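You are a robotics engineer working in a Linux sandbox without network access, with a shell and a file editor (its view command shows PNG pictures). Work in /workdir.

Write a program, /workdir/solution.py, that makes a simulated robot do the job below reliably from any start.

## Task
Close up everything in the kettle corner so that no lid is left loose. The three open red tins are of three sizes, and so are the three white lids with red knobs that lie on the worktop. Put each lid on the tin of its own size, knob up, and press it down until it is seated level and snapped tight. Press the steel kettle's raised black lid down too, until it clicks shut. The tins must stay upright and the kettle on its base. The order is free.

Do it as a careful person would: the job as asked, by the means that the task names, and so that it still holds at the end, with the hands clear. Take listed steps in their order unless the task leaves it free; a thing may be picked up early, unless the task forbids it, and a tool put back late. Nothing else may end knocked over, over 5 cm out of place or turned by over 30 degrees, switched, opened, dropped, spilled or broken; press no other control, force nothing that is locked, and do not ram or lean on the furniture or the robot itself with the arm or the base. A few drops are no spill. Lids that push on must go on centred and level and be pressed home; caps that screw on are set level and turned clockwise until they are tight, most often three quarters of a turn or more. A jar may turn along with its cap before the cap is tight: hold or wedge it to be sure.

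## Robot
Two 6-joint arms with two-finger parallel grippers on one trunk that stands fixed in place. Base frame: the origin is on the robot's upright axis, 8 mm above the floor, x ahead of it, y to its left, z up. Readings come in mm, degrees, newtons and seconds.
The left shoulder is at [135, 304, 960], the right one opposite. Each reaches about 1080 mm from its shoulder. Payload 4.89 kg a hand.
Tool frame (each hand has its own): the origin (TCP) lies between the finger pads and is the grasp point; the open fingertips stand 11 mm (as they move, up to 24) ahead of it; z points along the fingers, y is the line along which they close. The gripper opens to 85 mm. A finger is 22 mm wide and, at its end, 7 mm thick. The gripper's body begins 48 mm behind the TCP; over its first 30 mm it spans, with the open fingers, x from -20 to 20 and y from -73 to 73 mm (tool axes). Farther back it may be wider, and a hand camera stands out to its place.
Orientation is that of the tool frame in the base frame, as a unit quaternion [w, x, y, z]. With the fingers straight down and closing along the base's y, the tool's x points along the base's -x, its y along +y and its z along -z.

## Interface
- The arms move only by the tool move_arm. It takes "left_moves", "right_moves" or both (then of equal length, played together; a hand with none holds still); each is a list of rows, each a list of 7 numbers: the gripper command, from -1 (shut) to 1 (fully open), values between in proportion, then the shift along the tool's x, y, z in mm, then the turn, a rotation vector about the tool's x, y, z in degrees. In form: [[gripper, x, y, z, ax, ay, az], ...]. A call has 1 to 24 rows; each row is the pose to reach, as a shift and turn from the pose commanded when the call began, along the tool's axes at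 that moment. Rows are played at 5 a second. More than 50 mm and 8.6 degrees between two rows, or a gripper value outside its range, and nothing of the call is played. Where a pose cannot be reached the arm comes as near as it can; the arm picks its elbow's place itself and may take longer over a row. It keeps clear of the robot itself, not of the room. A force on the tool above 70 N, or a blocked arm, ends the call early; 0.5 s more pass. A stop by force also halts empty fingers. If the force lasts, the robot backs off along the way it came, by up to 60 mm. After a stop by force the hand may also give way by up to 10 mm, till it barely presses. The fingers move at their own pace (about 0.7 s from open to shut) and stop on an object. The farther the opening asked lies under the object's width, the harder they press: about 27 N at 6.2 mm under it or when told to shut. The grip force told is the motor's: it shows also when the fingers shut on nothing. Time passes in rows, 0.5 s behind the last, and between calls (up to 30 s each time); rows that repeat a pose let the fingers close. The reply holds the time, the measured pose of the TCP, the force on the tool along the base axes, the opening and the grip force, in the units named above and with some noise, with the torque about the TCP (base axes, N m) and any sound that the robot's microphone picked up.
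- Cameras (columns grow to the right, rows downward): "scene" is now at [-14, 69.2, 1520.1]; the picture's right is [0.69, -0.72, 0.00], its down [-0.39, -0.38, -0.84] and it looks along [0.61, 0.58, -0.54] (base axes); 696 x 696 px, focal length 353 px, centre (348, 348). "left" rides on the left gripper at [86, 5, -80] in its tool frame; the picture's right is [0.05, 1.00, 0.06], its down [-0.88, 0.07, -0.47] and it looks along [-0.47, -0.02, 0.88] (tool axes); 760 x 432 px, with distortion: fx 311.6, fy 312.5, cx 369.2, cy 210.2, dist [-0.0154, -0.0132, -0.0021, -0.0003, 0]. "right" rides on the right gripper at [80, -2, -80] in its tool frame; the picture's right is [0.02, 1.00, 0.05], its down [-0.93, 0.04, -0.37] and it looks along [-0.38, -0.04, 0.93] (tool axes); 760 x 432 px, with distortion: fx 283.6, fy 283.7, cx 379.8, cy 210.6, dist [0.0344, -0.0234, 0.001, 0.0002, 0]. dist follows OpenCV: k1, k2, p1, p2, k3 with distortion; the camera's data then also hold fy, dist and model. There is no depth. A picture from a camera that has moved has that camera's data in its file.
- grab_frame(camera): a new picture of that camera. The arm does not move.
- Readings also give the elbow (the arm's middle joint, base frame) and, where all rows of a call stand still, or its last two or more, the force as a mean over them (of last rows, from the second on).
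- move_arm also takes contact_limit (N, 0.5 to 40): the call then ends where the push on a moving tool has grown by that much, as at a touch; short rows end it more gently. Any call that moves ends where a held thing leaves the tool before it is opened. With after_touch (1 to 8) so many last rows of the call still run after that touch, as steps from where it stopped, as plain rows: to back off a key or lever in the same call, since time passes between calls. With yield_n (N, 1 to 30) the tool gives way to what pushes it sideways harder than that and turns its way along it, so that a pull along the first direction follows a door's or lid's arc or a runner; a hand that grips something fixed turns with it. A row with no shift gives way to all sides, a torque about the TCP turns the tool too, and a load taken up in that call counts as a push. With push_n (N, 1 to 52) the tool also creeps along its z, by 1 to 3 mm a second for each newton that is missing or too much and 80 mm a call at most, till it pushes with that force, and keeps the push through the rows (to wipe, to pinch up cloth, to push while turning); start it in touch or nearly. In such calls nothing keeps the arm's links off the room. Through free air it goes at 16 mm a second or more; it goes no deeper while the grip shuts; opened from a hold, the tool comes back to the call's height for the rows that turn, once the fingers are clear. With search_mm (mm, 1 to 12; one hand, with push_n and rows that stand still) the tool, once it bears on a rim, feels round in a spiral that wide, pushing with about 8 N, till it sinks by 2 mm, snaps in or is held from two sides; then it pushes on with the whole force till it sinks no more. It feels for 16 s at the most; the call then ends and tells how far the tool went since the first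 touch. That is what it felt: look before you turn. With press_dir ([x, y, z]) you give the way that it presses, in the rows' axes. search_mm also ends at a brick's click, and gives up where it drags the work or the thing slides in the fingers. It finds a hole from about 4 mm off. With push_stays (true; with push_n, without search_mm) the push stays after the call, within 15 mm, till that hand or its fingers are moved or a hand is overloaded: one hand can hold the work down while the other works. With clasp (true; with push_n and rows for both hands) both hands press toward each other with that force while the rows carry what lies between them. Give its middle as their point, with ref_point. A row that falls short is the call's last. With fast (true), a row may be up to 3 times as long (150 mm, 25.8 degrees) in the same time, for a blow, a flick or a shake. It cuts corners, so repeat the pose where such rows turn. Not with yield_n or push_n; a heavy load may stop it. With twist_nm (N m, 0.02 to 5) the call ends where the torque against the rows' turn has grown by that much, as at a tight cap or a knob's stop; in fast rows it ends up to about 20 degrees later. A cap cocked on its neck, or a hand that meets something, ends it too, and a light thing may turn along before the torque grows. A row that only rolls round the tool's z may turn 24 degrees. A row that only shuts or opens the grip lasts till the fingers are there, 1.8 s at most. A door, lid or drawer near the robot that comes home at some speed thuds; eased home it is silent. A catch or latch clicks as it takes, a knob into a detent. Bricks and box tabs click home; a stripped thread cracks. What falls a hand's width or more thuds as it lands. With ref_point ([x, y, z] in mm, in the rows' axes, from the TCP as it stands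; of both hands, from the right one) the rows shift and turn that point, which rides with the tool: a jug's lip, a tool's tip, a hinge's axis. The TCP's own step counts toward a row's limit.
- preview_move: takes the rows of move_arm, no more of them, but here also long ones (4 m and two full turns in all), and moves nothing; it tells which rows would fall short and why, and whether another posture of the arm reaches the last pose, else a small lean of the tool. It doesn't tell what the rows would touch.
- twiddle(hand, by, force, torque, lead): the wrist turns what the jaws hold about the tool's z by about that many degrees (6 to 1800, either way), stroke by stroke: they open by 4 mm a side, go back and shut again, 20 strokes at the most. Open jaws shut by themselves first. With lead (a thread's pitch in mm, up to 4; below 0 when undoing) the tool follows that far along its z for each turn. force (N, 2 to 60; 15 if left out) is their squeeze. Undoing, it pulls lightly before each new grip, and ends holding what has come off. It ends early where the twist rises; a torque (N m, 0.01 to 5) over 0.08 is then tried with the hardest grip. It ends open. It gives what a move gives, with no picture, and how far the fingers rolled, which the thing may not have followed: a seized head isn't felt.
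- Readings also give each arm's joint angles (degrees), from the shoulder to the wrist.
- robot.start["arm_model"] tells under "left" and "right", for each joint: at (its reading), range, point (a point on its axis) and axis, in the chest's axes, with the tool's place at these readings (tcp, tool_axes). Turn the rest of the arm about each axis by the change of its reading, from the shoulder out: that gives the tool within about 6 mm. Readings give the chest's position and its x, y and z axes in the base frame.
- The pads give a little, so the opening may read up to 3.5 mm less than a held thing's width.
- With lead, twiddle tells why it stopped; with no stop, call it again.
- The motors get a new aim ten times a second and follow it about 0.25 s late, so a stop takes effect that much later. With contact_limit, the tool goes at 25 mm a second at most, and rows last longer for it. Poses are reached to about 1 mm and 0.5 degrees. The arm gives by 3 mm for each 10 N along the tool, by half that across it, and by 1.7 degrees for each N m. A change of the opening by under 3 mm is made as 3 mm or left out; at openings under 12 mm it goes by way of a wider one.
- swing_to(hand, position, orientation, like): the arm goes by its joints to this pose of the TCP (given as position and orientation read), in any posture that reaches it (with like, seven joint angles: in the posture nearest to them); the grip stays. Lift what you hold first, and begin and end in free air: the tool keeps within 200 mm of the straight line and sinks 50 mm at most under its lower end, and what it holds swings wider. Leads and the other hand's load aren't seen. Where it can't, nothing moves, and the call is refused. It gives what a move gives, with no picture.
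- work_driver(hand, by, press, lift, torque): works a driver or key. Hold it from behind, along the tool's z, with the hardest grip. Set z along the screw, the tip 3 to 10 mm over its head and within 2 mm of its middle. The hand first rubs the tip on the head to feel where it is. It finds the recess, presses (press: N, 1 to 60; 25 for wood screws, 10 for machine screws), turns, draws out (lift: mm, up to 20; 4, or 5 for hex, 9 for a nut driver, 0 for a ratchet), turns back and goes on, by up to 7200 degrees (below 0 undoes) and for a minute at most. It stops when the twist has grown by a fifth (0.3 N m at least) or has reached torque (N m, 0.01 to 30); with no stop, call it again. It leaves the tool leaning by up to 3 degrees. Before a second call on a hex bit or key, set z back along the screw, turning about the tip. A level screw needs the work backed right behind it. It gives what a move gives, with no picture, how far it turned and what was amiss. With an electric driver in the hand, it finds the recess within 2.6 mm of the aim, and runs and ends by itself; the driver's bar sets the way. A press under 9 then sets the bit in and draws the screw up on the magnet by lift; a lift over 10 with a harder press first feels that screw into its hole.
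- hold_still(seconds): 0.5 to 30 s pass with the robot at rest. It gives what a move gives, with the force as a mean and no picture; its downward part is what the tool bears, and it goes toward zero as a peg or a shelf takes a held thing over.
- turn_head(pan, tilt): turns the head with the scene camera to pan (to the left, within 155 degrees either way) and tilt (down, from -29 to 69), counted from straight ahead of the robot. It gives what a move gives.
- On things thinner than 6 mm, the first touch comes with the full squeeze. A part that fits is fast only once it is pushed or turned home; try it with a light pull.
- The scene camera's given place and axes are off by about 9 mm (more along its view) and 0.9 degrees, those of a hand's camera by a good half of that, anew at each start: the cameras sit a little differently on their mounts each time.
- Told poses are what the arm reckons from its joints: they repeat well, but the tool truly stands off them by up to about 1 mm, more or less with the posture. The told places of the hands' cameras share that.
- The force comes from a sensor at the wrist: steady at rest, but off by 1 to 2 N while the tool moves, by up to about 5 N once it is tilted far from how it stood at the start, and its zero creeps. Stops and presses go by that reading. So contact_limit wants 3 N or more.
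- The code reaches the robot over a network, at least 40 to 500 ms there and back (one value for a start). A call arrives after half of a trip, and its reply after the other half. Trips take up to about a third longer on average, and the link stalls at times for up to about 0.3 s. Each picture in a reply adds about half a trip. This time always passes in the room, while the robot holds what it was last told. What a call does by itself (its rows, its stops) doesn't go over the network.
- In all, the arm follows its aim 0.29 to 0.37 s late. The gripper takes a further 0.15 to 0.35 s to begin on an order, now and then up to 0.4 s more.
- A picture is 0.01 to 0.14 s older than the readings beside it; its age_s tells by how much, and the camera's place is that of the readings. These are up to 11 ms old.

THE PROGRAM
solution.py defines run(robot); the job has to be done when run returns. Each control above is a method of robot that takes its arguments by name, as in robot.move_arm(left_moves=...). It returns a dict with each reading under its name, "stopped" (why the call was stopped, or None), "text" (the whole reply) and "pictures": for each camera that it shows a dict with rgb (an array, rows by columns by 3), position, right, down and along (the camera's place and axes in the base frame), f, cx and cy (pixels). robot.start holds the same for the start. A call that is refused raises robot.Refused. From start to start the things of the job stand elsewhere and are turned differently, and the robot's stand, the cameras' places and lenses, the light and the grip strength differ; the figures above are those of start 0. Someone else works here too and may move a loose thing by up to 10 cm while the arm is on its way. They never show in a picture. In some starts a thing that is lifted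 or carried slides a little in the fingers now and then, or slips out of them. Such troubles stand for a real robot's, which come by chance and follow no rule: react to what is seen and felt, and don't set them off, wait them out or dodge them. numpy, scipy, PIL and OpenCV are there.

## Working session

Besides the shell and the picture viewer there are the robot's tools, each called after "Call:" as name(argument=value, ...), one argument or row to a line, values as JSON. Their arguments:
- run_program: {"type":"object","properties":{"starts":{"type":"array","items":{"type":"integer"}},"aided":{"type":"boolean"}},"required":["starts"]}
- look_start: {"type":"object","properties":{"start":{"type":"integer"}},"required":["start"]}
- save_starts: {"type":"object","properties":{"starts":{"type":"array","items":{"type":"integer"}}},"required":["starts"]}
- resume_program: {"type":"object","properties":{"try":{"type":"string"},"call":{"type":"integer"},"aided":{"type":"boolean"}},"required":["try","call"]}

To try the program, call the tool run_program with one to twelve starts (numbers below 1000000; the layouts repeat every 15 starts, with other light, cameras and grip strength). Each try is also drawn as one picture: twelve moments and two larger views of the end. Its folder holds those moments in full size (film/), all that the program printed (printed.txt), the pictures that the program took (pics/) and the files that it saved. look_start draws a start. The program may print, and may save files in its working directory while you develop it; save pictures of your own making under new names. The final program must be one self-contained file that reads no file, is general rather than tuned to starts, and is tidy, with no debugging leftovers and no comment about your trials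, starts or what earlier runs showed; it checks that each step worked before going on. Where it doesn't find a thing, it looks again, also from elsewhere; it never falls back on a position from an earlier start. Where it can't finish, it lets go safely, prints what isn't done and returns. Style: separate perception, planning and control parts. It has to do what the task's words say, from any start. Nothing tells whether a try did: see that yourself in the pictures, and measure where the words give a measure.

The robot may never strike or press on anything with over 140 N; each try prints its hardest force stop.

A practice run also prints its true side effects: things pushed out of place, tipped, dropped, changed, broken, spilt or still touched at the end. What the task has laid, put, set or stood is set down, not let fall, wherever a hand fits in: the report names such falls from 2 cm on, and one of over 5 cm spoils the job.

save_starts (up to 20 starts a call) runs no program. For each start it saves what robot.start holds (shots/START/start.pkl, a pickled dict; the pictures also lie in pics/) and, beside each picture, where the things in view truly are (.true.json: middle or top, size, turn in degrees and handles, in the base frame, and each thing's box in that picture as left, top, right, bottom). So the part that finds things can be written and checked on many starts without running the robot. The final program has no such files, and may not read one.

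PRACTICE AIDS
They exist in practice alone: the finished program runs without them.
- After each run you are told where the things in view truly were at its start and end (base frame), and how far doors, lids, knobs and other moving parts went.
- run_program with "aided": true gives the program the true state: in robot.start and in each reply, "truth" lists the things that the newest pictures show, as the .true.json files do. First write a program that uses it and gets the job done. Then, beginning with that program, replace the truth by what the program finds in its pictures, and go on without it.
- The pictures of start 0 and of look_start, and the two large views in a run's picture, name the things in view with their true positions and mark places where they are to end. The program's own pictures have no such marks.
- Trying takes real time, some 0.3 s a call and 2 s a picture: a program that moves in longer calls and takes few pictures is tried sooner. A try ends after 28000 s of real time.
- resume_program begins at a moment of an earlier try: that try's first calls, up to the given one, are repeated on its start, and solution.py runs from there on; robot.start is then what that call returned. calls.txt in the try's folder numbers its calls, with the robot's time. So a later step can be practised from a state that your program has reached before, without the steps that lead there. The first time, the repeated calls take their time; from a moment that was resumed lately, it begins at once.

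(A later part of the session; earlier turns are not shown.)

Call:
run_program(
  starts=[3,4,5,6,9,10,11,18],
  aided=true,
)

```text
start 3: the program crashed; ended at 17 s after 11 calls; force stops 0; side effects: none; picture: runs/006_start3/film.png
truly, at the start (base frame, mm): tea tin middle [607.0, 541.0, 959.0], turned -139.0 degrees; salt tin middle [411.0, 761.0, 951.0], turned -102.0 degrees; sugar tin middle [671.0, 396.0, 966.0], turned 131.0 degrees; kettle lid middle [636.0, 749.0, 1187.0], turned to 82.0 degrees (shut 0.0, open 82.0)
truly, at the end (base frame, mm): tea tin middle [607.0, 541.0, 959.0], turned -139.0 degrees; salt tin middle [411.0, 761.0, 951.0], turned -102.0 degrees; sugar tin middle [671.0, 396.0, 966.0], turned 131.0 degrees; kettle lid middle [636.0, 749.0, 1187.0], turned to 82.0 degrees (shut 0.0, open 82.0); steel kettle middle [658.0, 748.0, 1028.0], turned 177.0 degrees; tea tin lid middle [347.0, 603.0, 920.0], turned -117.0 degrees
truly, parts that move: kettle lid turns from 0 (shut) to 82 (open) degrees: 82 at the start, 82 to 82 on the way, 82 at the end
solution.py:33: RuntimeWarning: invalid value encountered in arcsin
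  th=bearing(d)-np.degrees(np.arcsin(self.sides[2]/np.hypot(*d[:2])))
Traceback (most recent call last):
  File "solution.py", line 85, in run
    h.go(fix(h,g)); shot(h.side,'s%d'%k)
         ~~~^^^^^
  File "solution.py", line 73, in fix
    s=h.model.solve(g); sg=np.sign(h.model.base[1])
  File "solution.py", line 38, in solve
    roll=np.degrees(np.arctan2(np.cross(x,a)@z,x@a)); roll+=360*round((pose.heading-th-roll)/360)
                                                                ~~~~~^^^^^^^^^^^^^^^^^^^^^^^^^^^^
ValueError: cannot convert float NaN to integer

start 4: the program ran to its end; ended at 51 s after 31 calls; force stops 0; side effects: none; picture: runs/006_start4/film.png
truly, at the start (base frame, mm): tea tin middle [834.0, 166.0, 958.0], turned -174.0 degrees; salt tin middle [874.0, 361.0, 951.0], turned -36.0 degrees; sugar tin middle [764.0, -204.0, 966.0], turned -86.0 degrees; kettle lid middle [1008.0, 154.0, 1187.0], turned to 82.0 degrees (shut 0.0, open 82.0)
truly, at the end (base frame, mm): tea tin middle [834.0, 166.0, 958.0], turned -174.0 degrees; salt tin middle [874.0, 361.0, 951.0], turned -36.0 degrees; sugar tin middle [764.0, -204.0, 966.0], turned -86.0 degrees; kettle lid middle [1008.0, 154.0, 1187.0], turned to 82.0 degrees (shut 0.0, open 82.0)
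truly, parts that move: kettle lid turns from 0 (shut) to 82 (open) degrees: 82 at the start, 82 to 82 on the way, 82 at the end; front right hob knob turns from 0 (shut) to 180 (open) degrees: 0 at the start, 0 to 0 on the way, 0 at the end; back right hob knob turns from 0 (shut) to 180 (open) degrees: 0 at the start, 0 to 0 on the way, 0 at the end; top cutlery unit drawer slides from 0 (shut) to 475 (open) mm: 0 at the start, 0 to 0 on the way, 0 at the end; oven temperature dial turns from 0 (shut) to 260 (open) degrees: 0 at the start, 0 to 0 on the way, 0 at the end; front left hob knob turns from 0 (shut) to 180 (open) degrees: 0 at the start, 0 to 0 on the way, 0 at the end; kettle switch turns from 0 (shut) to 14 (open) degrees: 0 at the start, 0 to 0 on the way, 0 at the end; coffee maker lid turns from 0 (shut) to 95 (open) degrees: -0 at the start, -0 to -0 on the way, -0 at the end

start 5: the program ran to its end; ended at 24 s after 20 calls; force stops 0; side effects: none; picture: runs/006_start5/film.png
truly, at the start (base frame, mm): tea tin middle [587.0, -547.0, 956.0], turned 149.0 degrees; salt tin middle [719.0, -337.0, 948.0], turned -56.0 degrees; sugar tin middle [408.0, -673.0, 963.0], turned -45.0 degrees; kettle lid middle [718.0, -659.0, 1184.0], turned to 82.0 degrees (shut 0.0, open 82.0)
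truly, at the end (base frame, mm): tea tin middle [587.0, -547.0, 956.0], turned 149.0 degrees; salt tin middle [719.0, -337.0, 948.0], turned -56.0 degrees; sugar tin middle [408.0, -673.0, 963.0], turned -45.0 degrees; kettle lid middle [718.0, -659.0, 1184.0], turned to 82.0 degrees (shut 0.0, open 82.0)
truly, parts that move: kettle lid turns from 0 (shut) to 82 (open) degrees: 82 at the start, 82 to 82 on the way, 82 at the end; coffee maker lid turns from 0 (shut) to 95 (open) degrees: -0 at the start, -0 to -0 on the way, -0 at the end; front right hob knob turns from 0 (shut) to 180 (open) degrees: 0 at the start, 0 to 0 on the way, 0 at the end; back right hob knob turns from 0 (shut) to 180 (open) degrees: 0 at the start, 0 to 0 on the way, 0 at the end; oven temperature dial turns from 0 (shut) to 260 (open) degrees: -0 at the start, -0 to -0 on the way, -0 at the end; top cutlery unit drawer slides from 0 (shut) to 475 (open) mm: 0 at the start, 0 to 0 on the way, 0 at the end; front left hob knob turns from 0 (shut) to 180 (open) degrees: 0 at the start, 0 to 0 on the way, 0 at the end; kettle switch turns from 0 (shut) to 14 (open) degrees: 0 at the start, 0 to 0 on the way, 0 at the end

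start 6: the program ran to its end; ended at 48 s after 31 calls; force stops 0; side effects: none; picture: runs/006_start6/film.png
truly, at the start (base frame, mm): tea tin middle [845.0, -126.0, 969.0], turned 179.0 degrees; salt tin middle [872.0, 95.0, 962.0], turned 104.0 degrees; sugar tin middle [729.0, -422.0, 977.0], turned -41.0 degrees; kettle lid middle [1017.0, -159.0, 1198.0], turned to 82.0 degrees (shut 0.0, open 82.0)
truly, at the end (base frame, mm): tea tin middle [845.0, -126.0, 969.0], turned 179.0 degrees; salt tin middle [872.0, 95.0, 962.0], turned 104.0 degrees; sugar tin middle [729.0, -422.0, 977.0], turned -41.0 degrees; kettle lid middle [1017.0, -159.0, 1198.0], turned to 82.0 degrees (shut 0.0, open 82.0)
truly, parts that move: kettle lid turns from 0 (shut) to 82 (open) degrees: 82 at the start, 82 to 82 on the way, 82 at the end; coffee maker lid turns from 0 (shut) to 95 (open) degrees: -0 at the start, -0 to -0 on the way, -0 at the end; top cutlery unit drawer slides from 0 (shut) to 475 (open) mm: 0 at the start, 0 to 0 on the way, 0 at the end; front right hob knob turns from 0 (shut) to 180 (open) degrees: 0 at the start, 0 to 0 on the way, 0 at the end; kettle switch turns from 0 (shut) to 14 (open) degrees: 0 at the start, 0 to 0 on the way, 0 at the end; back right hob knob turns from 0 (shut) to 180 (open) degrees: 0 at the start, 0 to 0 on the way, 0 at the end; oven temperature dial turns from 0 (shut) to 260 (open) degrees: -0 at the start, -0 to -0 on the way, -0 at the end; front left hob knob turns from 0 (shut) to 180 (open) degrees: 0 at the start, 0 to 0 on the way, 0 at the end

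start 9: the program ran to its end; ended at 49 s after 33 calls; force stops 0; side effects: none; picture: runs/006_start9/film.png
truly, at the start (base frame, mm): tea tin middle [804.0, 17.0, 964.0], turned 177.0 degrees; salt tin middle [813.0, 167.0, 956.0], turned 36.0 degrees; sugar tin middle [699.0, -393.0, 971.0], turned -159.0 degrees; kettle lid middle [982.0, -72.0, 1192.0], turned to 82.0 degrees (shut 0.0, open 82.0)
truly, at the end (base frame, mm): tea tin middle [804.0, 17.0, 964.0], turned 177.0 degrees; salt tin middle [813.0, 167.0, 956.0], turned 36.0 degrees; sugar tin middle [699.0, -393.0, 971.0], turned -159.0 degrees; kettle lid middle [982.0, -72.0, 1192.0], turned to 82.0 degrees (shut 0.0, open 82.0)
truly, parts that move: kettle lid turns from 0 (shut) to 82 (open) degrees: 82 at the start, 82 to 82 on the way, 82 at the end; coffee maker lid turns from 0 (shut) to 95 (open) degrees: -0 at the start, -0 to -0 on the way, -0 at the end; top cutlery unit drawer slides from 0 (shut) to 475 (open) mm: 0 at the start, 0 to 0 on the way, 0 at the end; front right hob knob turns from 0 (shut) to 180 (open) degrees: 0 at the start, 0 to 0 on the way, 0 at the end; back right hob knob turns from 0 (shut) to 180 (open) degrees: 0 at the start, 0 to 0 on the way, 0 at the end; oven temperature dial turns from 0 (shut) to 260 (open) degrees: -0 at the start, -0 to -0 on the way, -0 at the end; front left hob knob turns from 0 (shut) to 180 (open) degrees: 0 at the start, 0 to 0 on the way, 0 at the end

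start 10: the program ran to its end; ended at 46 s after 33 calls; force stops 0; side effects: none; picture: runs/006_start10/film.png
truly, at the start (base frame, mm): tea tin middle [808.0, -90.0, 958.0], turned 166.0 degrees; salt tin middle [901.0, 126.0, 950.0], turned -95.0 degrees; sugar tin middle [698.0, -419.0, 965.0], turned -76.0 degrees; kettle lid middle [987.0, -103.0, 1186.0], turned to 82.0 degrees (shut 0.0, open 82.0)
truly, at the end (base frame, mm): tea tin middle [808.0, -90.0, 958.0], turned 166.0 degrees; salt tin middle [901.0, 126.0, 950.0], turned -95.0 degrees; sugar tin middle [698.0, -419.0, 965.0], turned -76.0 degrees; kettle lid middle [987.0, -103.0, 1186.0], turned to 82.0 degrees (shut 0.0, open 82.0)
truly, parts that move: kettle lid turns from 0 (shut) to 82 (open) degrees: 82 at the start, 82 to 82 on the way, 82 at the end; coffee maker lid turns from 0 (shut) to 95 (open) degrees: -0 at the start, -0 to -0 on the way, -0 at the end; top cutlery unit drawer slides from 0 (shut) to 475 (open) mm: 0 at the start, 0 to 0 on the way, 0 at the end; kettle switch turns from 0 (shut) to 14 (open) degrees: 0 at the start, 0 to 0 on the way, 0 at the end; toaster cancel button slides from 0 (shut) to 2 (open) mm: -0 at the start, -0 to -0 on the way, -0 at the end; front right hob knob turns from 0 (shut) to 180 (open) degrees: 0 at the start, 0 to 0 on the way, 0 at the end; back right hob knob turns from 0 (shut) to 180 (open) degrees: 0 at the start, 0 to 0 on the way, 0 at the end; oven temperature dial turns from 0 (shut) to 260 (open) degrees: -0 at the start, -0 to -0 on the way, -0 at the end

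start 11: the program crashed; ended at 14 s after 11 calls; force stops 0; side effects: none; picture: runs/006_start11/film.png
truly, at the start (base frame, mm): tea tin middle [311.0, 689.0, 967.0], turned 52.0 degrees; salt tin middle [437.0, 789.0, 960.0], turned 132.0 degrees; sugar tin middle [640.0, 341.0, 975.0], turned 5.0 degrees; kettle lid middle [682.0, 718.0, 1196.0], turned to 82.0 degrees (shut 0.0, open 82.0); tea tin lid middle [388.0, 580.0, 929.0], turned -108.0 degrees; sugar tin lid middle [500.0, 470.0, 929.0], turned -94.0 degrees
truly, at the end (base frame, mm): tea tin middle [311.0, 689.0, 967.0], turned 52.0 degrees; salt tin middle [437.0, 789.0, 960.0], turned 132.0 degrees; sugar tin middle [640.0, 341.0, 975.0], turned 5.0 degrees; kettle lid middle [682.0, 718.0, 1196.0], turned to 82.0 degrees (shut 0.0, open 82.0); front right hob knob middle [179.0, 819.0, 932.0], turned to 0.0 degrees (shut 0.0, open 180.0); tea tin lid middle [388.0, 580.0, 929.0], turned -108.0 degrees; back right hob knob middle [121.0, 874.0, 932.0], turned to 0.0 degrees (shut 0.0, open 180.0)
truly, parts that move: kettle lid turns from 0 (shut) to 82 (open) degrees: 82 at the start, 82 to 82 on the way, 82 at the end; front right hob knob turns from 0 (shut) to 180 (open) degrees: 0 at the start, 0 to 0 on the way, 0 at the end; back right hob knob turns from 0 (shut) to 180 (open) degrees: 0 at the start, 0 to 0 on the way, 0 at the end
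solution.py:33: RuntimeWarning: invalid value encountered in arcsin
  th=bearing(d)-np.degrees(np.arcsin(self.sides[2]/np.hypot(*d[:2])))
Traceback (most recent call last):
  File "solution.py", line 85, in run
    h.go(fix(h,g)); shot(h.side,'s%d'%k)
         ~~~^^^^^
  File "solution.py", line 73, in fix
    s=h.model.solve(g); sg=np.sign(h.model.base[1])
  File "solution.py", line 38, in solve
    roll=np.degrees(np.arctan2(np.cross(x,a)@z,x@a)); roll+=360*round((pose.heading-th-roll)/360)
                                                                ~~~~~^^^^^^^^^^^^^^^^^^^^^^^^^^^^
ValueError: cannot convert float NaN to integer

start 18: the program ran to its end; ended at 24 s after 20 calls; force stops 0; side effects: none; picture: runs/006_start18/film.png
truly, at the start (base frame, mm): tea tin middle [607.0, 541.0, 959.0], turned -139.0 degrees; salt tin middle [411.0, 761.0, 951.0], turned -102.0 degrees; sugar tin middle [671.0, 396.0, 966.0], turned 131.0 degrees; kettle lid middle [636.0, 749.0, 1187.0], turned to 82.0 degrees (shut 0.0, open 82.0)
truly, at the end (base frame, mm): tea tin middle [607.0, 541.0, 959.0], turned -139.0 degrees; salt tin middle [411.0, 761.0, 951.0], turned -102.0 degrees; sugar tin middle [671.0, 396.0, 966.0], turned 131.0 degrees; kettle lid middle [636.0, 749.0, 1187.0], turned to 82.0 degrees (shut 0.0, open 82.0)
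truly, parts that move: kettle lid turns from 0 (shut) to 82 (open) degrees: 82 at the start, 82 to 82 on the way, 82 at the end; coffee maker lid turns from 0 (shut) to 95 (open) degrees: -0 at the start, -0 to -0 on the way, -0 at the end; kettle switch turns from 0 (shut) to 14 (open) degrees: 0 at the start, 0 to 0 on the way, 0 at the end; top cutlery unit drawer slides from 0 (shut) to 475 (open) mm: 0 at the start, 0 to 0 on the way, 0 at the end; front right hob knob turns from 0 (shut) to 180 (open) degrees: 0 at the start, 0 to 0 on the way, 0 at the end
```

```bash
cd /workdir; cat > dev/p1.py <<'E'
import cv2, json, numpy as np, itertools
from dataclasses import dataclass, field
from scipy.spatial.transform import Rotation
from scipy.optimize import least_squares
from scipy import ndimage
UP=np.array([0,0,1.])
def unit(v):
    v=np.asarray(v,float); return v/np.linalg.norm(v,axis=-1,keepdims=True)
def level(deg):
    a=np.radians(deg); return np.stack([np.cos(a),np.sin(a),np.zeros_like(a)],-1)
def bearing(v): return float(np.degrees(np.arctan2(v[1],v[0])))
def gap(a,b): return float(np.hypot(a[0]-b[0],a[1]-b[1]))

class View:
    def __init__(self, picture, mount=np.zeros(6)):
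        self.rgb = np.asarray(picture["rgb"], np.float32)
        axes = np.column_stack([picture[k] for k in ("right", "down", "along")])
        self.told = np.array(picture["position"], float), Rotation.from_matrix(axes).as_matrix()
        self.focal = np.array([picture["f"], picture.get("fy", picture["f"])])
        self.middle = np.array([picture["cx"], picture["cy"]])
        self.dist = np.array(picture.get("dist", np.zeros(5)), float)
        self.remount(mount)
    def remount(self, mount):
        position, axes = self.told
        self.position = position + axes @ mount[:3]
        self.axes = axes @ Rotation.from_rotvec(mount[3:], degrees=True).as_matrix()
    def pixels(self, points):
        local = (points - self.position) @ self.axes
        depth = np.maximum(local[..., 2], 1.0)
        x, y = local[..., 0] / depth, local[..., 1] / depth
        k1, k2, p1, p2, k3 = self.dist
        r2 = np.minimum(x * x + y * y, 1.1 * np.sum((self.middle / self.focal) ** 2))
        gain = 1 + r2 * (k1 + r2 * (k2 + r2 * k3))
        x, y = np.clip(x,-5,5), np.clip(y,-5,5)
        bent = np.stack([x * gain + 2 * p1 * x * y + p2 * (r2 + 2 * x * x),
                         y * gain + 2 * p2 * x * y + p1 * (r2 + 2 * y * y)], -1)
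        return bent * self.focal + self.middle - 0.5
    def colours(self, points):
        px=self.pixels(points).astype(np.float32)
        return cv2.remap(self.rgb,px,None,cv2.INTER_LINEAR,borderValue=(np.nan,)*3)
    def on_plane(self, rays, z):
        d = rays @ self.axes.T
        return self.position + d * ((z - self.position[2]) / d[..., 2:])
    def rays(self, points): return unit((points-self.position)@self.axes)
    def grain(self, point): return ((point-self.position)@self.axes[:,2])/self.focal[0]

def paleness(rgb):
    return 2.5*np.log(rgb[...,1]+10)-1.5*np.log(rgb[...,0]+10)
def redness(rgb):
    return np.log((rgb[...,0]+10)/(rgb[...,1]+10))
def plane_grid(centre, half, step):
    t=np.arange(-half,half+step/2,step); x,y=np.meshgrid(t,t)
    return centre+np.stack([x,y,np.zeros_like(x)],-1)

@dataclass
class Sighting:
    kind: str
    view: View
    rays: np.ndarray
    cover: float
    def circle(self, z):
        pts=self.view.on_plane(self.rays,z); c=pts.mean(0)
        return c, float(np.linalg.norm(pts-c,axis=1).mean())

def trace_circle(view, centre, radius, sign):
    spokes=level(np.arange(0,360,4.0)); grain=view.grain(centre)
    step=grain/4
    design=np.column_stack([spokes[:,:2],np.ones(len(spokes))])
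    for span in (5+2*grain, 2+2*grain, 2+2*grain):
        offs=np.arange(-span-2*grain,span+2*grain,step)
        rgb=view.colours(centre+spokes[:,None]*(radius+offs)[:,None])
        f=FEAT[sign](rgb)
        rise=np.nan_to_num(sign*ndimage.gaussian_filter1d(f,2.5,axis=1,order=1,mode='nearest'))
        k=np.argmax(rise*(np.abs(offs)<span),1).clip(1,len(offs)-2); i=np.arange(len(spokes))
        a,b,c=rise[i,k-1],rise[i,k],rise[i,k+1]
        edge=offs[k]+step*np.clip(0.5*(a-c)/np.minimum(a-2*b+c,-1e-9),-1,1)
        strong=b>max(0.15*np.percentile(b,80),1e-3)
        if strong.sum()<25: return None
        fit=np.zeros(3); tol=0.5+0.6*grain
        for width in (4,3,2,1.5,1.5,1.5):
            w=strong*np.clip(1-((edge-design@fit)/(width*tol+ (width-1.5)))**2,0,1)
            fit=np.linalg.lstsq(design*w[:,None],edge*w,rcond=None)[0]
        cover=np.mean(strong&(np.abs(edge-design@fit)<tol))
        centre=centre+[fit[0],fit[1],0]; radius+=fit[2]
    return centre,radius,cover
FEAT={1:paleness,-1:lambda rgb:rgb[...,1]/100}

def find_discs(view, kind, around, half=420, radii=np.arange(33,60,2.5), dbg=False):
    step=2.5; sign=1 if kind=='tin' else -1
    grid=plane_grid(around,half,step)
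    f=paleness(view.colours(grid))
    gy,gx=np.nan_to_num(np.gradient(cv2.GaussianBlur(f,(5,5),0.9)))
    norm=np.sqrt(gx*gx+gy*gy+0.06**2); gx,gy=gx/norm,gy/norm
    k=plane_grid(np.zeros(3),np.ceil(max(radii)/step+2)*step,step); d=np.linalg.norm(k,axis=-1)+1e-6
    votes=[]
    for r in radii:
        ring=np.clip(1-np.abs(d-r)/step,0,1); ring*=sign/ring.sum()/d
        votes.append(cv2.filter2D(gx,-1,ring*k[...,0],borderType=0)+cv2.filter2D(gy,-1,ring*k[...,1],borderType=0))
    best=np.max(votes,0); which=np.argmax(votes,0)
    peaks=np.argwhere((best>0.35)&(best==ndimage.maximum_filter(best,25)))
    out=[]
    for i,j in peaks:
        t=trace_circle(view,grid[i,j],radii[which[i,j]],sign)
        if t is None: continue
        c,r,cover=t
        sp=level(np.arange(0,360,10.))
        rgb=view.colours(c+sp[:,None]*r*np.array([.55,.7,.85,1.25])[:,None])
        red=redness(rgb); pale=paleness(rgb)
        kn=view.colours(c+22*UP+sp[:,None]*np.array([2,5])[:,None])
        info=dict(vote=best[i,j],cover=cover,rin=np.nanmedian(red[:,2]),rin75=np.nanpercentile(red[:,2],75),rout=np.nanmedian(red[:,3]),pin=np.nanmedian(pale[:,2]),pout=np.nanmedian(pale[:,3]),kn=np.nanmedian(redness(kn)),kp=np.nanmedian(paleness(kn)),sd=np.nanmedian(np.abs(pale[:,:3]-np.nanmedian(pale[:,:3]))))
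        s=Sighting(kind,view,view.rays(c+r*level(np.arange(0,360,45.))),cover); s.info=info
        out.append(s)
    return out

def load(f):
    p=json.load(open(f[:-4]+'.json')); p['rgb']=cv2.imread(f)[...,::-1]; return p
def dataset(pat='runs/00[56]*/data.pkl'):
    import glob,pickle
    for f in sorted(glob.glob(pat)):
        D=pickle.load(open(f,'rb'))
        for d in D: d['pic']['rgb']=cv2.imdecode(d['pic']['rgb'],1)
        yield f.split('/')[1],D,D[-1]['truth']
E
cat > dev/t1.py <<'E'
import sys,time,warnings; sys.path.insert(0,'dev'); warnings.simplefilter('ignore')
from p1 import *
np.set_printoptions(precision=2,suppress=True,linewidth=200)
R={}
t0=time.time();n=0
for name,D,T in dataset():
    z0=T['tea tin']['foot_top_z'][0]; C=np.mean([T[n+' tin']['centre'] for n in('salt','tea','sugar')],0)
    print(name,[k for k in T if 'tin lid' in k])
    for d in D:
        if d['cam']=='scene': continue
        v=View(d['pic']);n+=1
        for kind,z in(('tin',1005),('lid',902)):
            if ' ' in d['tag']:
                z=T[d['tag']]['foot_top_z'][1] if kind=='tin' else z0+2
            for s in find_discs(v,kind,np.array([*C[:2],z])):
                ok=False
                for k,t in T.items():
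                    if k.endswith('tin' if kind=='tin' else 'tin lid'):
                        c,r=s.circle(t['foot_top_z'][1] if kind=='tin' else z0+2)
                        if gap(c,t['centre'])<25 and abs(r-t['size'][0]/2)<5: ok=True
                R.setdefault((kind,ok),[]).append(list(s.info.values()));keys=list(s.info)
print((time.time()-t0)/n)
print(keys)
for k,v in R.items():
    v=np.array(v);print(k,len(v))
    if k[1]: print(np.nanpercentile(v,[0,2,10,50,90,98,100],axis=0))
    else: v=v[v[:,1]>0.6];print(len(v));print(v[np.argsort(-v[:,0])][:28])
E
python3 dev/t1.py
```

```text
005_start0 ['tea tin lid', 'sugar tin lid']
005_start2 ['sugar tin lid', 'tea tin lid']
006_start10 ['sugar tin lid', 'tea tin lid', 'salt tin lid']
006_start18 ['sugar tin lid', 'tea tin lid', 'salt tin lid']
006_start4 ['sugar tin lid', 'tea tin lid', 'salt tin lid']
006_start5 ['tea tin lid', 'sugar tin lid', 'salt tin lid']
006_start6 ['tea tin lid', 'sugar tin lid', 'salt tin lid']
006_start9 ['tea tin lid', 'sugar tin lid', 'salt tin lid']
0.5687328534967759
['vote', 'cover', 'rin', 'rin75', 'rout', 'pin', 'pout', 'kn', 'kp', 'sd']
('tin', False) 2606
31
[[ 0.99  0.97  1.06  1.13  0.32  1.07  3.73  1.07  0.89  0.24]
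 [ 0.99  1.    1.05  1.14  0.36  1.19  3.71  1.12  1.03  0.19]
 [ 0.98  1.    1.07  1.11  0.35  1.08  3.61  1.11  1.07  0.16]
 [ 0.98  1.    1.09  1.16  0.36  1.08  3.23  1.08  1.16  0.2 ]
 [ 0.82  0.73  0.03  0.04  0.05  4.15  4.73  0.04  3.45  0.28]
 [ 0.81  0.74 -0.01  0.   -0.    4.53  4.79 -0.01  4.09  0.22]
 [ 0.8   0.76  0.04  0.06  0.05  4.27  4.87  0.05  3.43  0.35]
 [ 0.8   0.7   0.05  0.06  0.08  4.29  4.76  0.05  3.53  0.32]
 [ 0.77  0.79  0.02  0.04  0.05  4.13  4.42  0.04  3.52  0.26]
 [ 0.73  0.66  0.64  0.93  0.43  2.71  3.57  1.03  1.8   0.3 ]
 [ 0.71  0.62 -0.02 -0.01  0.    4.45  4.67 -0.    3.41  0.45]
 [ 0.68  0.61 -0.11 -0.09 -0.08  4.72  5.17 -0.07  3.75  0.36]
 [ 0.62  0.68 -0.03 -0.   -0.03  3.65  4.01 -0.02  3.47  0.43]
 [ 0.62  0.62 -0.11 -0.09 -0.08  4.67  4.91 -0.07  3.8   0.4 ]
 [ 0.58  0.66  0.03  0.05  0.04  3.91  4.27  0.06  3.68  0.27]
 [ 0.58  0.7   0.04  0.13  0.05  3.91  4.38  0.11  3.26  0.42]
 [ 0.57  0.66  0.05  0.06  0.05  3.79  4.37  0.06  3.75  0.18]
 [ 0.56  0.66 -0.01  0.   -0.01  3.99  4.38  0.01  3.78  0.28]
 [ 0.51  0.63  0.19  0.21  0.13  2.95  3.82  0.14  3.69  0.29]
 [ 0.43  0.62  0.26  0.3   0.5   4.6   3.97  0.87  2.68  0.05]
 [ 0.42  0.62  0.28  0.29  0.28  3.56  3.73  0.29  3.73  0.08]
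 [ 0.41  0.63  0.45  0.46  0.38  3.38  3.7   0.46  3.47  0.07]
 [ 0.4   0.69  0.17  0.19  0.34  4.59  3.98  0.83  2.62  0.05]
 [ 0.4   0.62  0.19  0.2   0.51  4.79  3.83  0.84  2.67  0.06]
 [ 0.4   0.66  0.22  0.24  0.38  4.39  4.06  0.85  2.65  0.05]
 [ 0.39  0.63  0.12  0.14  0.13  3.77  3.9   0.14  3.9   0.08]
 [ 0.38  0.61  0.18  0.21  0.34  4.58  4.    0.87  2.49  0.05]
 [ 0.38  0.62  0.28  0.3   0.33  3.52  3.71  0.29  3.66  0.08]]
('tin', True) 208
[[0.36 0.36 0.12 0.65 0.14 0.33 2.56 0.   0.06 0.08]
 [0.51 0.5  0.42 1.   0.2  0.46 2.92 0.17 0.27 0.08]
 [0.9  0.86 0.96 1.05 0.22 0.63 3.32 0.58 0.44 0.14]
 [0.99 1.   1.27 1.35 0.37 0.93 3.75 1.25 0.84 0.26]
 [0.99 1.   1.42 1.52 0.5  1.41 3.98 1.45 2.   0.55]
 [0.99 1.   1.47 1.61 0.62 2.27 4.21 1.52 3.52 1.15]
 [1.   1.   1.59 1.67 0.95 3.44 4.27 1.56 4.16 1.51]]
('lid', False) 3164
30
[[0.97 1.   0.22 0.24 0.52 4.56 3.67 0.9  2.43 0.04]
 [0.97 1.   0.13 0.14 0.34 4.61 3.81 0.71 2.71 0.04]
 [0.97 1.   0.16 0.17 0.44 4.74 3.9  0.72 2.89 0.04]
 [0.97 1.   0.13 0.14 0.34 4.57 3.77 0.68 2.75 0.03]
 [0.97 1.   0.13 0.13 0.33 4.68 3.9  0.67 2.88 0.03]
 [0.96 1.   0.22 0.24 0.52 4.63 3.76 0.82 2.74 0.04]
 [0.96 1.   0.18 0.19 0.43 4.7  3.9  0.62 3.25 0.04]
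 [0.96 1.   0.22 0.24 0.53 4.63 3.73 0.84 2.65 0.06]
 [0.96 1.   0.24 0.26 0.53 4.56 3.7  0.8  2.72 0.04]
 [0.96 1.   0.17 0.18 0.43 4.67 3.84 0.68 2.99 0.04]
 [0.95 1.   0.14 0.15 0.34 4.59 3.84 0.62 2.91 0.03]
 [0.95 0.98 0.17 0.19 0.44 4.74 3.93 0.67 3.03 0.07]
 [0.95 1.   0.24 0.27 0.52 4.58 3.76 0.77 2.78 0.05]
 [0.94 1.   0.2  0.23 0.42 4.72 3.96 0.47 3.77 0.06]
 [0.85 0.86 0.18 0.26 0.26 4.34 3.33 0.34 3.74 0.34]
 [0.85 0.9  0.21 0.29 0.26 4.38 3.39 0.34 3.84 0.37]
 [0.84 0.72 0.14 0.23 0.17 4.39 3.42 0.24 4.05 0.23]
 [0.8  0.88 0.24 0.31 0.28 4.38 3.53 0.4  3.78 0.45]
 [0.79 0.86 0.25 0.3  0.33 4.36 3.57 0.41 3.77 0.31]
 [0.73 0.64 0.14 0.23 0.2  4.31 3.48 0.25 3.87 0.43]
 [0.67 0.74 0.12 0.13 0.33 4.57 3.75 0.63 2.94 0.05]
 [0.66 0.82 0.13 0.19 0.19 4.21 3.46 0.22 3.79 0.4 ]
 [0.64 0.62 0.18 0.29 0.19 4.38 3.45 0.3  3.89 0.28]
 [0.64 0.9  0.18 0.23 0.2  4.34 3.52 0.24 3.85 0.44]
 [0.55 0.62 0.5  0.52 0.48 3.91 3.38 0.53 3.87 0.07]
 [0.4  0.79 0.07 0.08 0.09 4.62 3.25 0.07 4.77 0.21]
 [0.4  0.72 0.94 1.   0.27 1.23 2.93 1.   1.15 0.07]
 [0.37 0.63 0.28 0.34 0.25 4.2  3.28 0.37 3.75 0.32]]
('lid', True) 216
[[ 0.42  0.37 -0.05 -0.03 -0.02  3.48  3.55 -0.04  2.22  0.02]
 [ 0.51  0.48 -0.03 -0.02  0.2   4.57  3.61  0.27  2.45  0.02]
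 [ 0.74  0.73  0.04  0.04  0.22  4.67  3.78  0.54  2.62  0.03]
 [ 0.97  1.    0.13  0.14  0.34  4.86  4.01  0.72  2.95  0.04]
 [ 0.98  1.    0.26  0.27  0.49  5.14  4.27  0.87  3.44  0.07]
 [ 0.98  1.    0.28  0.3   0.62  5.25  4.4   0.95  3.87  0.12]
 [ 0.98  1.    0.3   0.37  0.64  5.42  4.51  0.99  4.55  0.48]]
```

```bash
cd /workdir; cat >> dev/p1.py <<'E'
def good(s):
    i=s.info
    if i['vote']<0.55 or i['cover']<0.65: return False
    if s.kind=='tin': return i['rin']>0.65 and i['pout']-i['pin']>0.8
    return i['sd']<0.15 and i['pin']-i['pout']>0.3 and i['pin']-i['kp']>0.7 and i['kn']-i['rin']>0.2
def triangulate(ss):
    A=np.zeros((3,3));b=np.zeros(3)
    for s in ss:
        d=unit(s.circle(0)[0]-s.view.position); M=np.eye(3)-np.outer(d,d); A+=M; b+=M@s.view.position
    return np.linalg.lstsq(A,b,rcond=None)[0]
def group(ss):
    ss=list(ss); out=[]
    while True:
        best=[]
        for a,b in itertools.combinations(ss,2):
            if a.view is b.view or a.kind!=b.kind: continue
            c=triangulate([a,b])
            if not 800<c[2]<1150: continue
            r=a.circle(c[2])[1]
            m=[s for s in ss if s.kind==a.kind and gap(s.circle(c[2])[0],c)<12 and abs(s.circle(c[2])[1]-r)<3]
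            if len(m)>len(best): best=m
        if len(best)<2: return out
        out.append(best); ss=[s for s in ss if not any(s is m for m in best)]
def adjust(groups,cal=True,flat=True):
    x0=[]
    for g in groups:
        c=triangulate(g); x0+=[*c,g[0].circle(c[2])[1]]
    views={s.view for g in groups for s in g}
    sig=np.array([3,3,4,.35,.35,.35])*(1 if cal else 1e-3)
    def res(x):
        for v in views: v.remount(x[:6]*sig)
        out=[x[:6]]
        X=x[6:].reshape(-1,4)
        for g,d in zip(groups,X):
            for s in g:
                e=np.linalg.norm(s.view.on_plane(s.rays,d[2])-d[:3],axis=1)-d[3]
                out.append(e/(0.8 if s.kind=='lid' else 1.3))
        if flat:
            z=np.array([d[2] for g,d in zip(groups,X) if g[0].kind=='lid']); out.append((z-z.mean())/0.5)
        return np.concatenate(out)
    f=least_squares(res,np.r_[np.zeros(6),x0],loss='soft_l1',f_scale=2); res(f.x)
    return f.x[:6]*sig,f.x[6:].reshape(-1,4),np.sqrt(np.mean(f.fun**2))
E
cat > dev/t2.py <<'E'
import sys,time,warnings,pickle; sys.path.insert(0,'dev'); warnings.simplefilter('ignore')
from p1 import *
np.set_printoptions(precision=1,suppress=True,linewidth=200)
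S=[]
for name,D,T in dataset('runs/006*/data.pkl'):
    z0=T['tea tin']['foot_top_z'][0]; C=np.mean([T[n+' tin']['centre'] for n in('salt','tea','sugar')],0)
    for cam in('left','right'):
        ss=[]
        for d in D:
            if d['cam']!=cam: continue
            v=View(d['pic']); v.tag=d['tag']
            for kind,z in(('tin',z0+105),('lid',902)): ss+=[s for s in find_discs(v,kind,np.array([*C[:2],z])) if good(s)]
            v.rgb=None
        if ss: S.append((name,cam,T,ss))
pickle.dump(S,open('dev/S.pkl','wb'))
E
cat > dev/t3.py <<'E'
import sys,time,warnings,pickle; sys.path.insert(0,'dev'); warnings.simplefilter('ignore')
from p1 import *
np.set_printoptions(precision=1,suppress=True,linewidth=250)
S=pickle.load(open('dev/S.pkl','rb'))
for label,tags,kw in [('nocal','s0 s1 s2 s3 s4',dict(cal=False,flat=False)),('noflat','s0 s1 s2 s3 s4',dict(flat=False)),('all','s0 s1 s2 s3 s4',{}),('4','s0 s1 s2 s3',{}),('3','s0 s1 s3',{}),('close',None,{})]:
  E=[]
  for name,cam,T,ss in S:
    z0=T['tea tin']['foot_top_z'][0]
    for s in ss: s.view.remount(np.zeros(6))
    G=group([s for s in ss if tags is None or s.view.tag in tags.split()])
    m,X,rms=adjust(G,**kw); o=''
    for g,x in zip(G,X):
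        t=min((t for k,t in T.items() if k.endswith('tin' if g[0].kind=='tin' else 'tin lid')),key=lambda t:gap(t['centre'],x))
        e=x-[*t['centre'][:2],t['foot_top_z'][1] if g[0].kind=='tin' else z0,t['size'][0]/2]
        o+=f' {g[0].kind[0]}{len(g)}{e}'; E.append([g[0].kind=='tin',*e])
    if label=='all': print(name[9:],cam[0],m,'%.2f'%rms,o)
  E=np.array(E)
  for k in(0,1): e=E[E[:,0]==k,1:]; print(label,['lid','tin'][k],len(e),'mean',e.mean(0),'sd',e.std(0),'max',np.abs(e-e.mean(0)).max(0))
E
python3 dev/t2.py; python3 dev/t3.py
```

```text
nocal lid 30 mean [-1.1  0.6  4.2 -0.3] sd [4.7 4.  5.5 0.3] max [8.9 7.1 9.8 0.9]
nocal tin 30 mean [-0.7  0.5 -0.3 -3.1] sd [4.2 3.7 5.6 0.5] max [ 8.1  9.7 10.2  1.2]
noflat lid 30 mean [-0.7 -0.2  5.  -0.3] sd [0.6 0.7 1.4 0.2] max [1.4 1.3 4.  0.4]
noflat tin 30 mean [-0.8 -0.7  0.7 -3.1] sd [0.6 0.7 1.3 0.5] max [1.4 1.5 3.1 1.2]
10 l [-4.2 -0.2  3.9  0.5 -0.1  0.1] 0.30  t5[-0.7 -1.4 -0.1 -2.3] t5[-1.  -0.4  0.2 -2.4] l5[-1.   0.   4.8 -0.4] l5[ 0.1  0.9  4.9 -0.5] l4[-0.8  0.3  4.8 -0.4] t4[-0.4 -0.3  0.7 -2.7]
10 r [-2.8 -5.1  0.9  0.1 -0.5  0.6] 0.30  t5[-0.6  0.1  1.2 -2.7] t5[-1.1 -0.3  0.6 -2.9] t5[-0.4 -0.1  0.1 -3.1] l5[-0.6  0.9  5.2 -0.6] l4[-1.   0.5  5.2 -0.4] l3[-1.1 -0.   5.3 -0.4]
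18 l [-1.   0.1  0.5  0.   0.5 -0.3] 0.22  t5[-1.2  0.5  1.2 -2.4] l5[-1.1  0.2  6.  -0.5] l5[-1.9 -0.   6.  -0.4] l5[-1.8  0.6  6.1 -0.6] t4[-1.3 -0.   1.5 -2.7] t3[-1.   0.2  1.3 -2.4]
4 l [  2.    5.8 -11.1  -0.    0.5   0. ] 0.38  t5[-1.9 -1.4  1.9 -2.7] t5[-1.1 -1.5  1.2 -3.1] l5[-1.4 -1.1  5.9 -0.5] l5[-0.6 -0.6  6.3 -0.5] l4[-1.2 -1.2  6.  -0.3] t3[-1.7 -1.6  1.2 -2.3]
4 r [-1.   0.8  6.3 -0.5  0.1 -0.1] 0.27  t5[-1.  -0.7  0.3 -3.3] t5[-0.6 -1.1  0.4 -3.7] l5[-0.7 -0.1  4.5 -0.3] l5[ 0.2  0.5  4.5 -0.4] t3[-0.9 -0.6 -0.6 -2.7] l3[-1.   0.   4.5 -0.4]
5 r [ 0.7 -3.7  2.7 -0.  -0.   0.7] 0.50  l5[-0.7 -1.2  3.2 -0.2] l5[-0.2 -1.1  2.7 -0.1] t4[-1.   0.1  2.  -3.7] t4[-2.  -0.6  0.3 -3.6] t4[-1.2 -2.2 -1.4 -4.3] l4[-0.2 -1.2  2.9 -0.3]
6 l [ 3.8  4.9 -2.1  0.2  0.1  0.1] 0.29  t5[-1.5 -1.6  3.8 -3.2] t5[-1.8 -1.9  3.7 -3.1] t5[-1.  -1.8  3.5 -3.6] l5[-1.3 -1.3  7.5 -0.2] l5[-0.3 -0.7  7.6 -0. ] l4[-0.9 -1.5  7.6 -0.1]
6 r [-2.1 -0.2 -8.6  0.1 -0.   0.1] 0.28  t5[-0.  -0.3 -0.  -3.1] t5[-0.7 -1.  -0.6 -3.4] t5[-0.6 -0.9 -0.4 -3.9] l5[-0.  -0.4  4.  -0.2] l5[-0.5  0.5  3.8 -0.2] l3[-0.7 -0.3  4.  -0.4]
9 l [ 0.4 -0.7 -9.1  0.2 -0.5  0.1] 0.32  t5[-0.7 -0.2  0.1 -3.5] t5[ 0.  -0.6 -0.3 -3.9] l5[-0.6  0.3  4.7 -0.1] l5[-0.6 -0.1  4.5  0. ] t4[-1.  -1.   0.4 -3. ] l4[-1.4 -0.3  4.7  0.1]
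9 r [ 2.5  4.1  2.9 -0.   0.3  0.2] 0.23  t5[-0.   0.1 -0.  -3.3] t5[ 0.5  0.2 -0.4 -3.4] l5[-0.8 -0.1  4.4 -0.2] l5[-0.1  0.6  4.4 -0.3] t4[-0.2 -1.5 -0.5 -2.7] l3[-0.4  0.7  4.5 -0.2]
all lid 30 mean [-0.8 -0.2  5.  -0.3] sd [0.5 0.7 1.2 0.2] max [1.1 1.4 2.6 0.4]
all tin 30 mean [-0.9 -0.7  0.7 -3.1] sd [0.6 0.7 1.3 0.5] max [1.4 1.5 3.1 1.2]
4 lid 30 mean [-0.8 -0.2  5.2 -0.3] sd [0.5 0.8 1.3 0.2] max [1.2 1.9 2.8 0.4]
4 tin 30 mean [-0.9 -0.7  0.9 -3.1] sd [0.6 0.8 1.4 0.5] max [1.7 1.8 3.4 1.2]
3 lid 30 mean [-0.6 -0.6  3.9 -0.3] sd [1.  1.6 4.8 0.2] max [2.  3.6 8.3 0.5]
3 tin 29 mean [-0.8 -0.8  0.2 -3.2] sd [1.1 2.1 5.  0.5] max [ 2.3  7.5 10.2  1.1]
close lid 30 mean [-0.7 -0.2  5.  -0.3] sd [0.4 0.8 1.3 0.2] max [1.  1.4 3.3 0.3]
close tin 30 mean [-0.9 -0.8  0.7 -3. ] sd [0.5 0.8 1.2 0.5] max [1.2 1.5 3.1 0.9]
```

```bash
cd /workdir
python3 - <<'E'
import sys,pickle; sys.path.insert(0,'dev')
from p1 import *
out=[]
o=np.array([998,-212,916.]);u=level(121.)
for f in ['runs/003_start1/pics/008_right.png','runs/003_start1/pics/010_right.png','runs/003_start1/pics/042_right.png']:
    v=View(load(f)); U,Z=np.meshgrid(np.arange(160,-130,-.5),np.arange(370,-30,-.5))
    im=np.nan_to_num(v.colours(o+U[...,None]*u+Z[...,None]*UP))[...,::-1].clip(0,255).astype(np.uint8).copy()
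    for a in range(-100,160,50): cv2.line(im,(int((160-a)*2),0),(int((160-a)*2),800),(0,255,0),1); cv2.putText(im,str(a),(int((160-a)*2),12),0,.4,(255,0,0))
    for a in range(0,370,50): cv2.line(im,(0,int((370-a)*2)),(600,int((370-a)*2)),(0,255,0),1); cv2.putText(im,str(a),(0,int((370-a)*2)),0,.4,(255,0,0))
    out.append(im)
cv2.imwrite('dev/a.png',np.hstack(out))
E
```

```text
(no output)
```

View /workdir/dev/a.png

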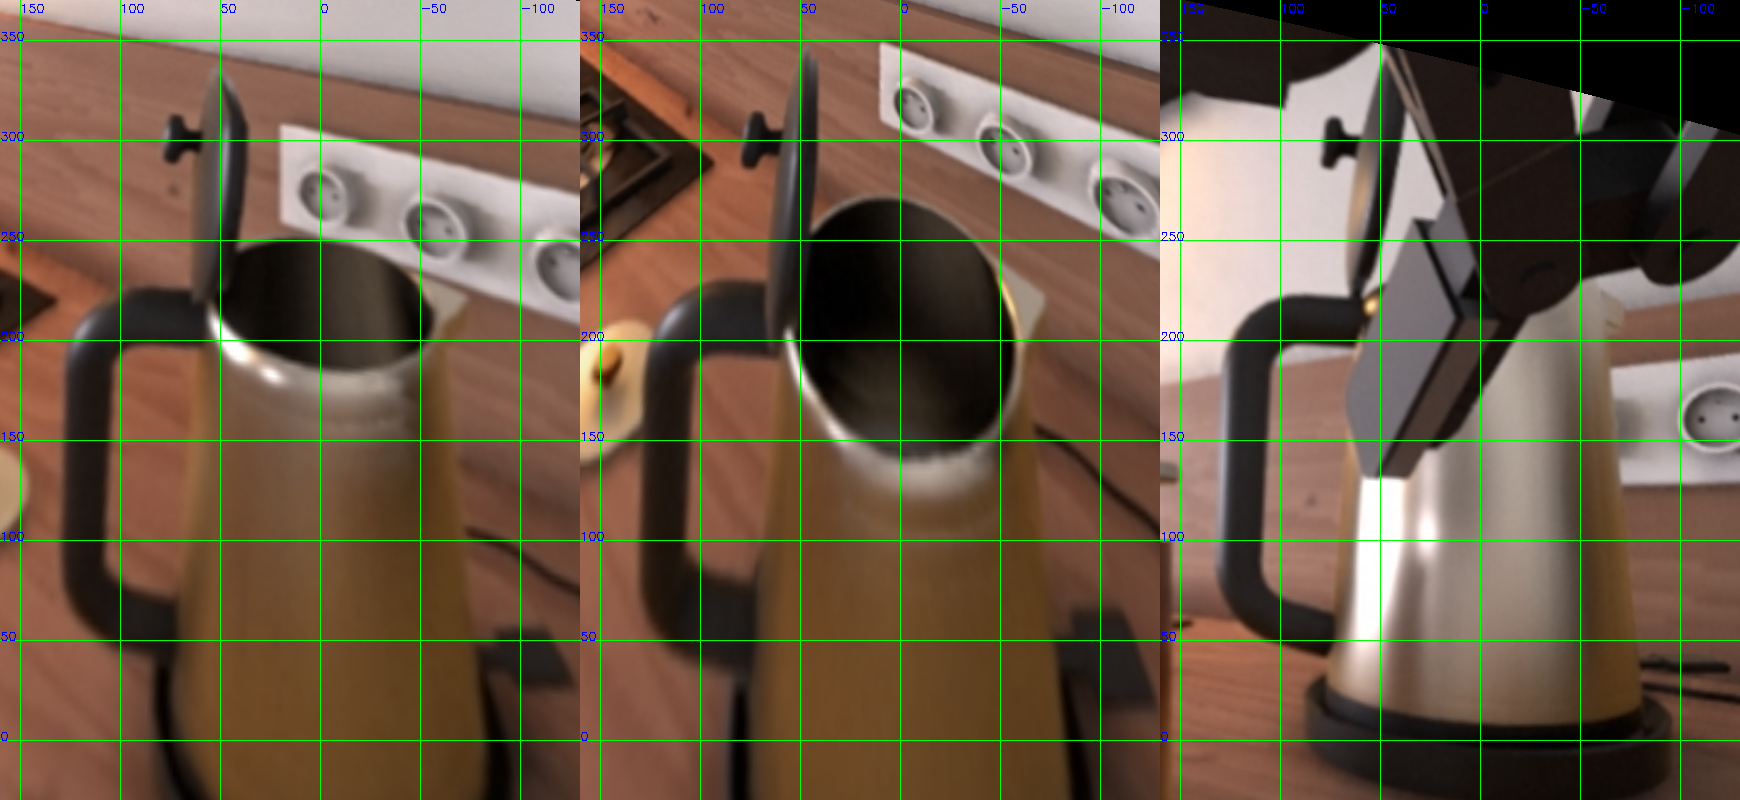

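```bash
cd /workdir; cat > dev/k1.py <<'E'
from p1 import *
from scipy.optimize import minimize
HANDLE=np.array([(105,66),(117,90),(117,115),(117,140),(117,165),(115,190),(100,208)],float)
def parts(view,o,yaw,scale,angle=82):
    u=level(yaw); w=level(yaw+90)
    def dark(inner,outer):
        l=np.log(view.colours(np.stack([inner,*outer]))[...,0]+10)
        return np.tanh((l[1:].min(0)-l[0])/0.5)
    near=level(bearing(view.position-o)+np.arange(-75,76,10.))
    ring=dark(o+scale*(82*near+18*UP),[o+scale*(92*near),o+scale*(72*near+50*UP)])
    h=o+scale*(HANDLE[:,:1]*u+HANDLE[:,1:]*UP)
    side=19*scale*unit(np.cross(np.gradient(h,axis=0),h-view.position))
    handle=dark(h,[h+side,h-side])
    a=np.radians(angle); along=np.sin(a)*UP-np.cos(a)*u
    t=np.radians(np.arange(-100,101,20.))[:,None]; sp=np.cos(t)*along+np.sin(t)*w
    mid=o+scale*(62*u+225*UP+57*along); rim=mid+scale*52*sp
    out=unit(np.cross(np.gradient(rim,axis=0),rim-view.position)); out*=np.sign(np.sum(out*sp,1,keepdims=True))
    lid=dark(rim,[rim+13*out])
    return ring,handle,lid
def score(views,o,yaw,scale=1.0):
    P=[np.concatenate(p) for p in zip(*[parts(v,o,yaw,scale) for v in views])]
    return np.array([np.nansum(p)/(np.isfinite(p).sum()+0.1*len(p)) for p in P])
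def find_kettle(views,around):
    step=5; grid=plane_grid(around+15*UP,600,step)
    k=plane_grid(np.zeros(3),110,step); d=np.linalg.norm(k,axis=-1)+1e-6
    ring=np.clip(1-np.abs(d-90)/8,0,1); ring/=ring.sum()*d
    votes=0
    for v in views:
        gy,gx=np.nan_to_num(np.gradient(cv2.GaussianBlur(np.log(v.colours(grid)[...,0]+10),(5,5),0.9)))
        n=np.sqrt(gx*gx+gy*gy+0.08**2)
        votes=votes+cv2.filter2D(gx/n,-1,ring*k[...,0],borderType=0)+cv2.filter2D(gy/n,-1,ring*k[...,1],borderType=0)
    pk=np.argwhere(votes==ndimage.maximum_filter(votes,11)); pk=sorted(pk,key=lambda p:-votes[tuple(p)])[:6]
    R=[]
    for p in pk:
        o=grid[tuple(p)]-15*UP
        yaw=max(np.arange(0,360,6.),key=lambda y:score(views,o,y).sum())
        f=minimize(lambda x:-score(views,o+[x[0],x[1],0],yaw+x[2],1+x[3]/200).sum(),np.zeros(4),method='Nelder-Mead',options=dict(initial_simplex=np.vstack([np.zeros(4),5*np.eye(4)]),xatol=.5,fatol=.01))
        x=f.x; a=(o+[x[0],x[1],0],yaw+x[2],1+x[3]/200)
        R.append((-f.fun,a,score(views,*a),votes[tuple(p)]/len(views)))
    return R
if __name__=='__main__':
    import pickle,time
    np.set_printoptions(precision=2,suppress=True,linewidth=250)
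    M={}
    for name,cam,T,ss in pickle.load(open('dev/S.pkl','rb')): M[name,cam]=adjust(group(ss))[0]
    for name,D,T in dataset():
        z0=T['tea tin']['foot_top_z'][0]; C=np.mean([T[n+' tin']['centre'] for n in('salt','tea','sugar')],0); C[2]=z0
        K=T['kettle lid']; yaw=bearing(K['axis'])-90; o=np.array(K['pivot'])-60.5*level(yaw)
        for cam in('left','right'):
            V=[View(d['pic'],M.get((name,cam),np.zeros(6))) for d in D if d['cam']==cam and ' ' not in d['tag']]
            if not V: continue
            t=time.time();R=find_kettle(V,C); i=int(np.argmax([r[0] for r in R])); b=R[i]; s=sorted(R,key=lambda r:-r[0])[1]
            print(name,cam,i,(b[1][0]-o)[:2],'%.1f %.3f'%((b[1][1]-yaw+180)%360-180,b[1][2]),b[2],'%.2f'%b[3],'2nd',s[2],'%.2f %.0f'%(R[1][3],gap(s[1][0],o)),'%.1fs'%(time.time()-t))
E
python3 dev/k1.py
```

```text
005_start0 left 0 [2.94 4.82] 3.0 0.984 [0.73 0.57 0.43] 0.53 2nd [-0.04 -0.09  0.3 ] 0.40 517 1.3s
005_start2 left 1 [-2.2  -0.84] 0.9 0.965 [0.73 0.64 0.59] 0.51 2nd [-0.12  0.51  0.19] 0.51 147 1.4s
005_start2 right 0 [0.81 4.92] 2.3 0.980 [0.73 0.82 0.46] 0.50 2nd [-0.08  0.08  0.11] 0.41 493 1.5s
006_start10 left 1 [ 2.99 -3.9 ] 2.8 0.991 [0.75 0.6  0.43] 0.50 2nd [0.09 0.07 0.25] 0.50 448 1.7s
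006_start10 right 1 [ 3.96 -2.27] 2.7 0.992 [0.85 0.78 0.54] 0.53 2nd [0.22 0.11 0.23] 0.53 374 1.5s
006_start18 left 1 [-0.05  0.56] 3.3 0.986 [0.74 0.67 0.47] 0.57 2nd [-0.1   0.04  0.36] 0.57 458 1.4s
006_start4 left 1 [ 1.15 -3.1 ] 2.5 0.995 [0.73 0.65 0.47] 0.52 2nd [-0.04 -0.02  0.23] 0.52 514 1.3s
006_start4 right 0 [ 4.32 -1.48] 3.2 0.994 [0.86 0.87 0.46] 0.54 2nd [ 0.3   0.13 -0.  ] 0.51 465 1.7s
006_start5 right 1 [ 0.01 -5.19] 2.0 0.994 [0.79 0.78 0.36] 0.48 2nd [0.2  0.07 0.13] 0.48 382 2.5s
006_start6 left 1 [ 5.33 -7.3 ] -0.6 0.979 [0.69 0.62 0.45] 0.52 2nd [ 0.15 -0.08  0.34] 0.52 393 1.5s
006_start6 right 0 [3.08 0.17] 2.8 0.974 [0.78 0.78 0.49] 0.51 2nd [ 0.15  0.19 -0.02] 0.48 464 1.2s
006_start9 left 1 [ 3.72 -4.59] 0.5 0.998 [0.74 0.69 0.46] 0.47 2nd [0.16 0.02 0.21] 0.47 429 1.2s
006_start9 right 0 [ 4.57 -1.59] 2.0 0.995 [0.82 0.87 0.4 ] 0.51 2nd [0.28 0.05 0.07] 0.50 463 1.5s
```

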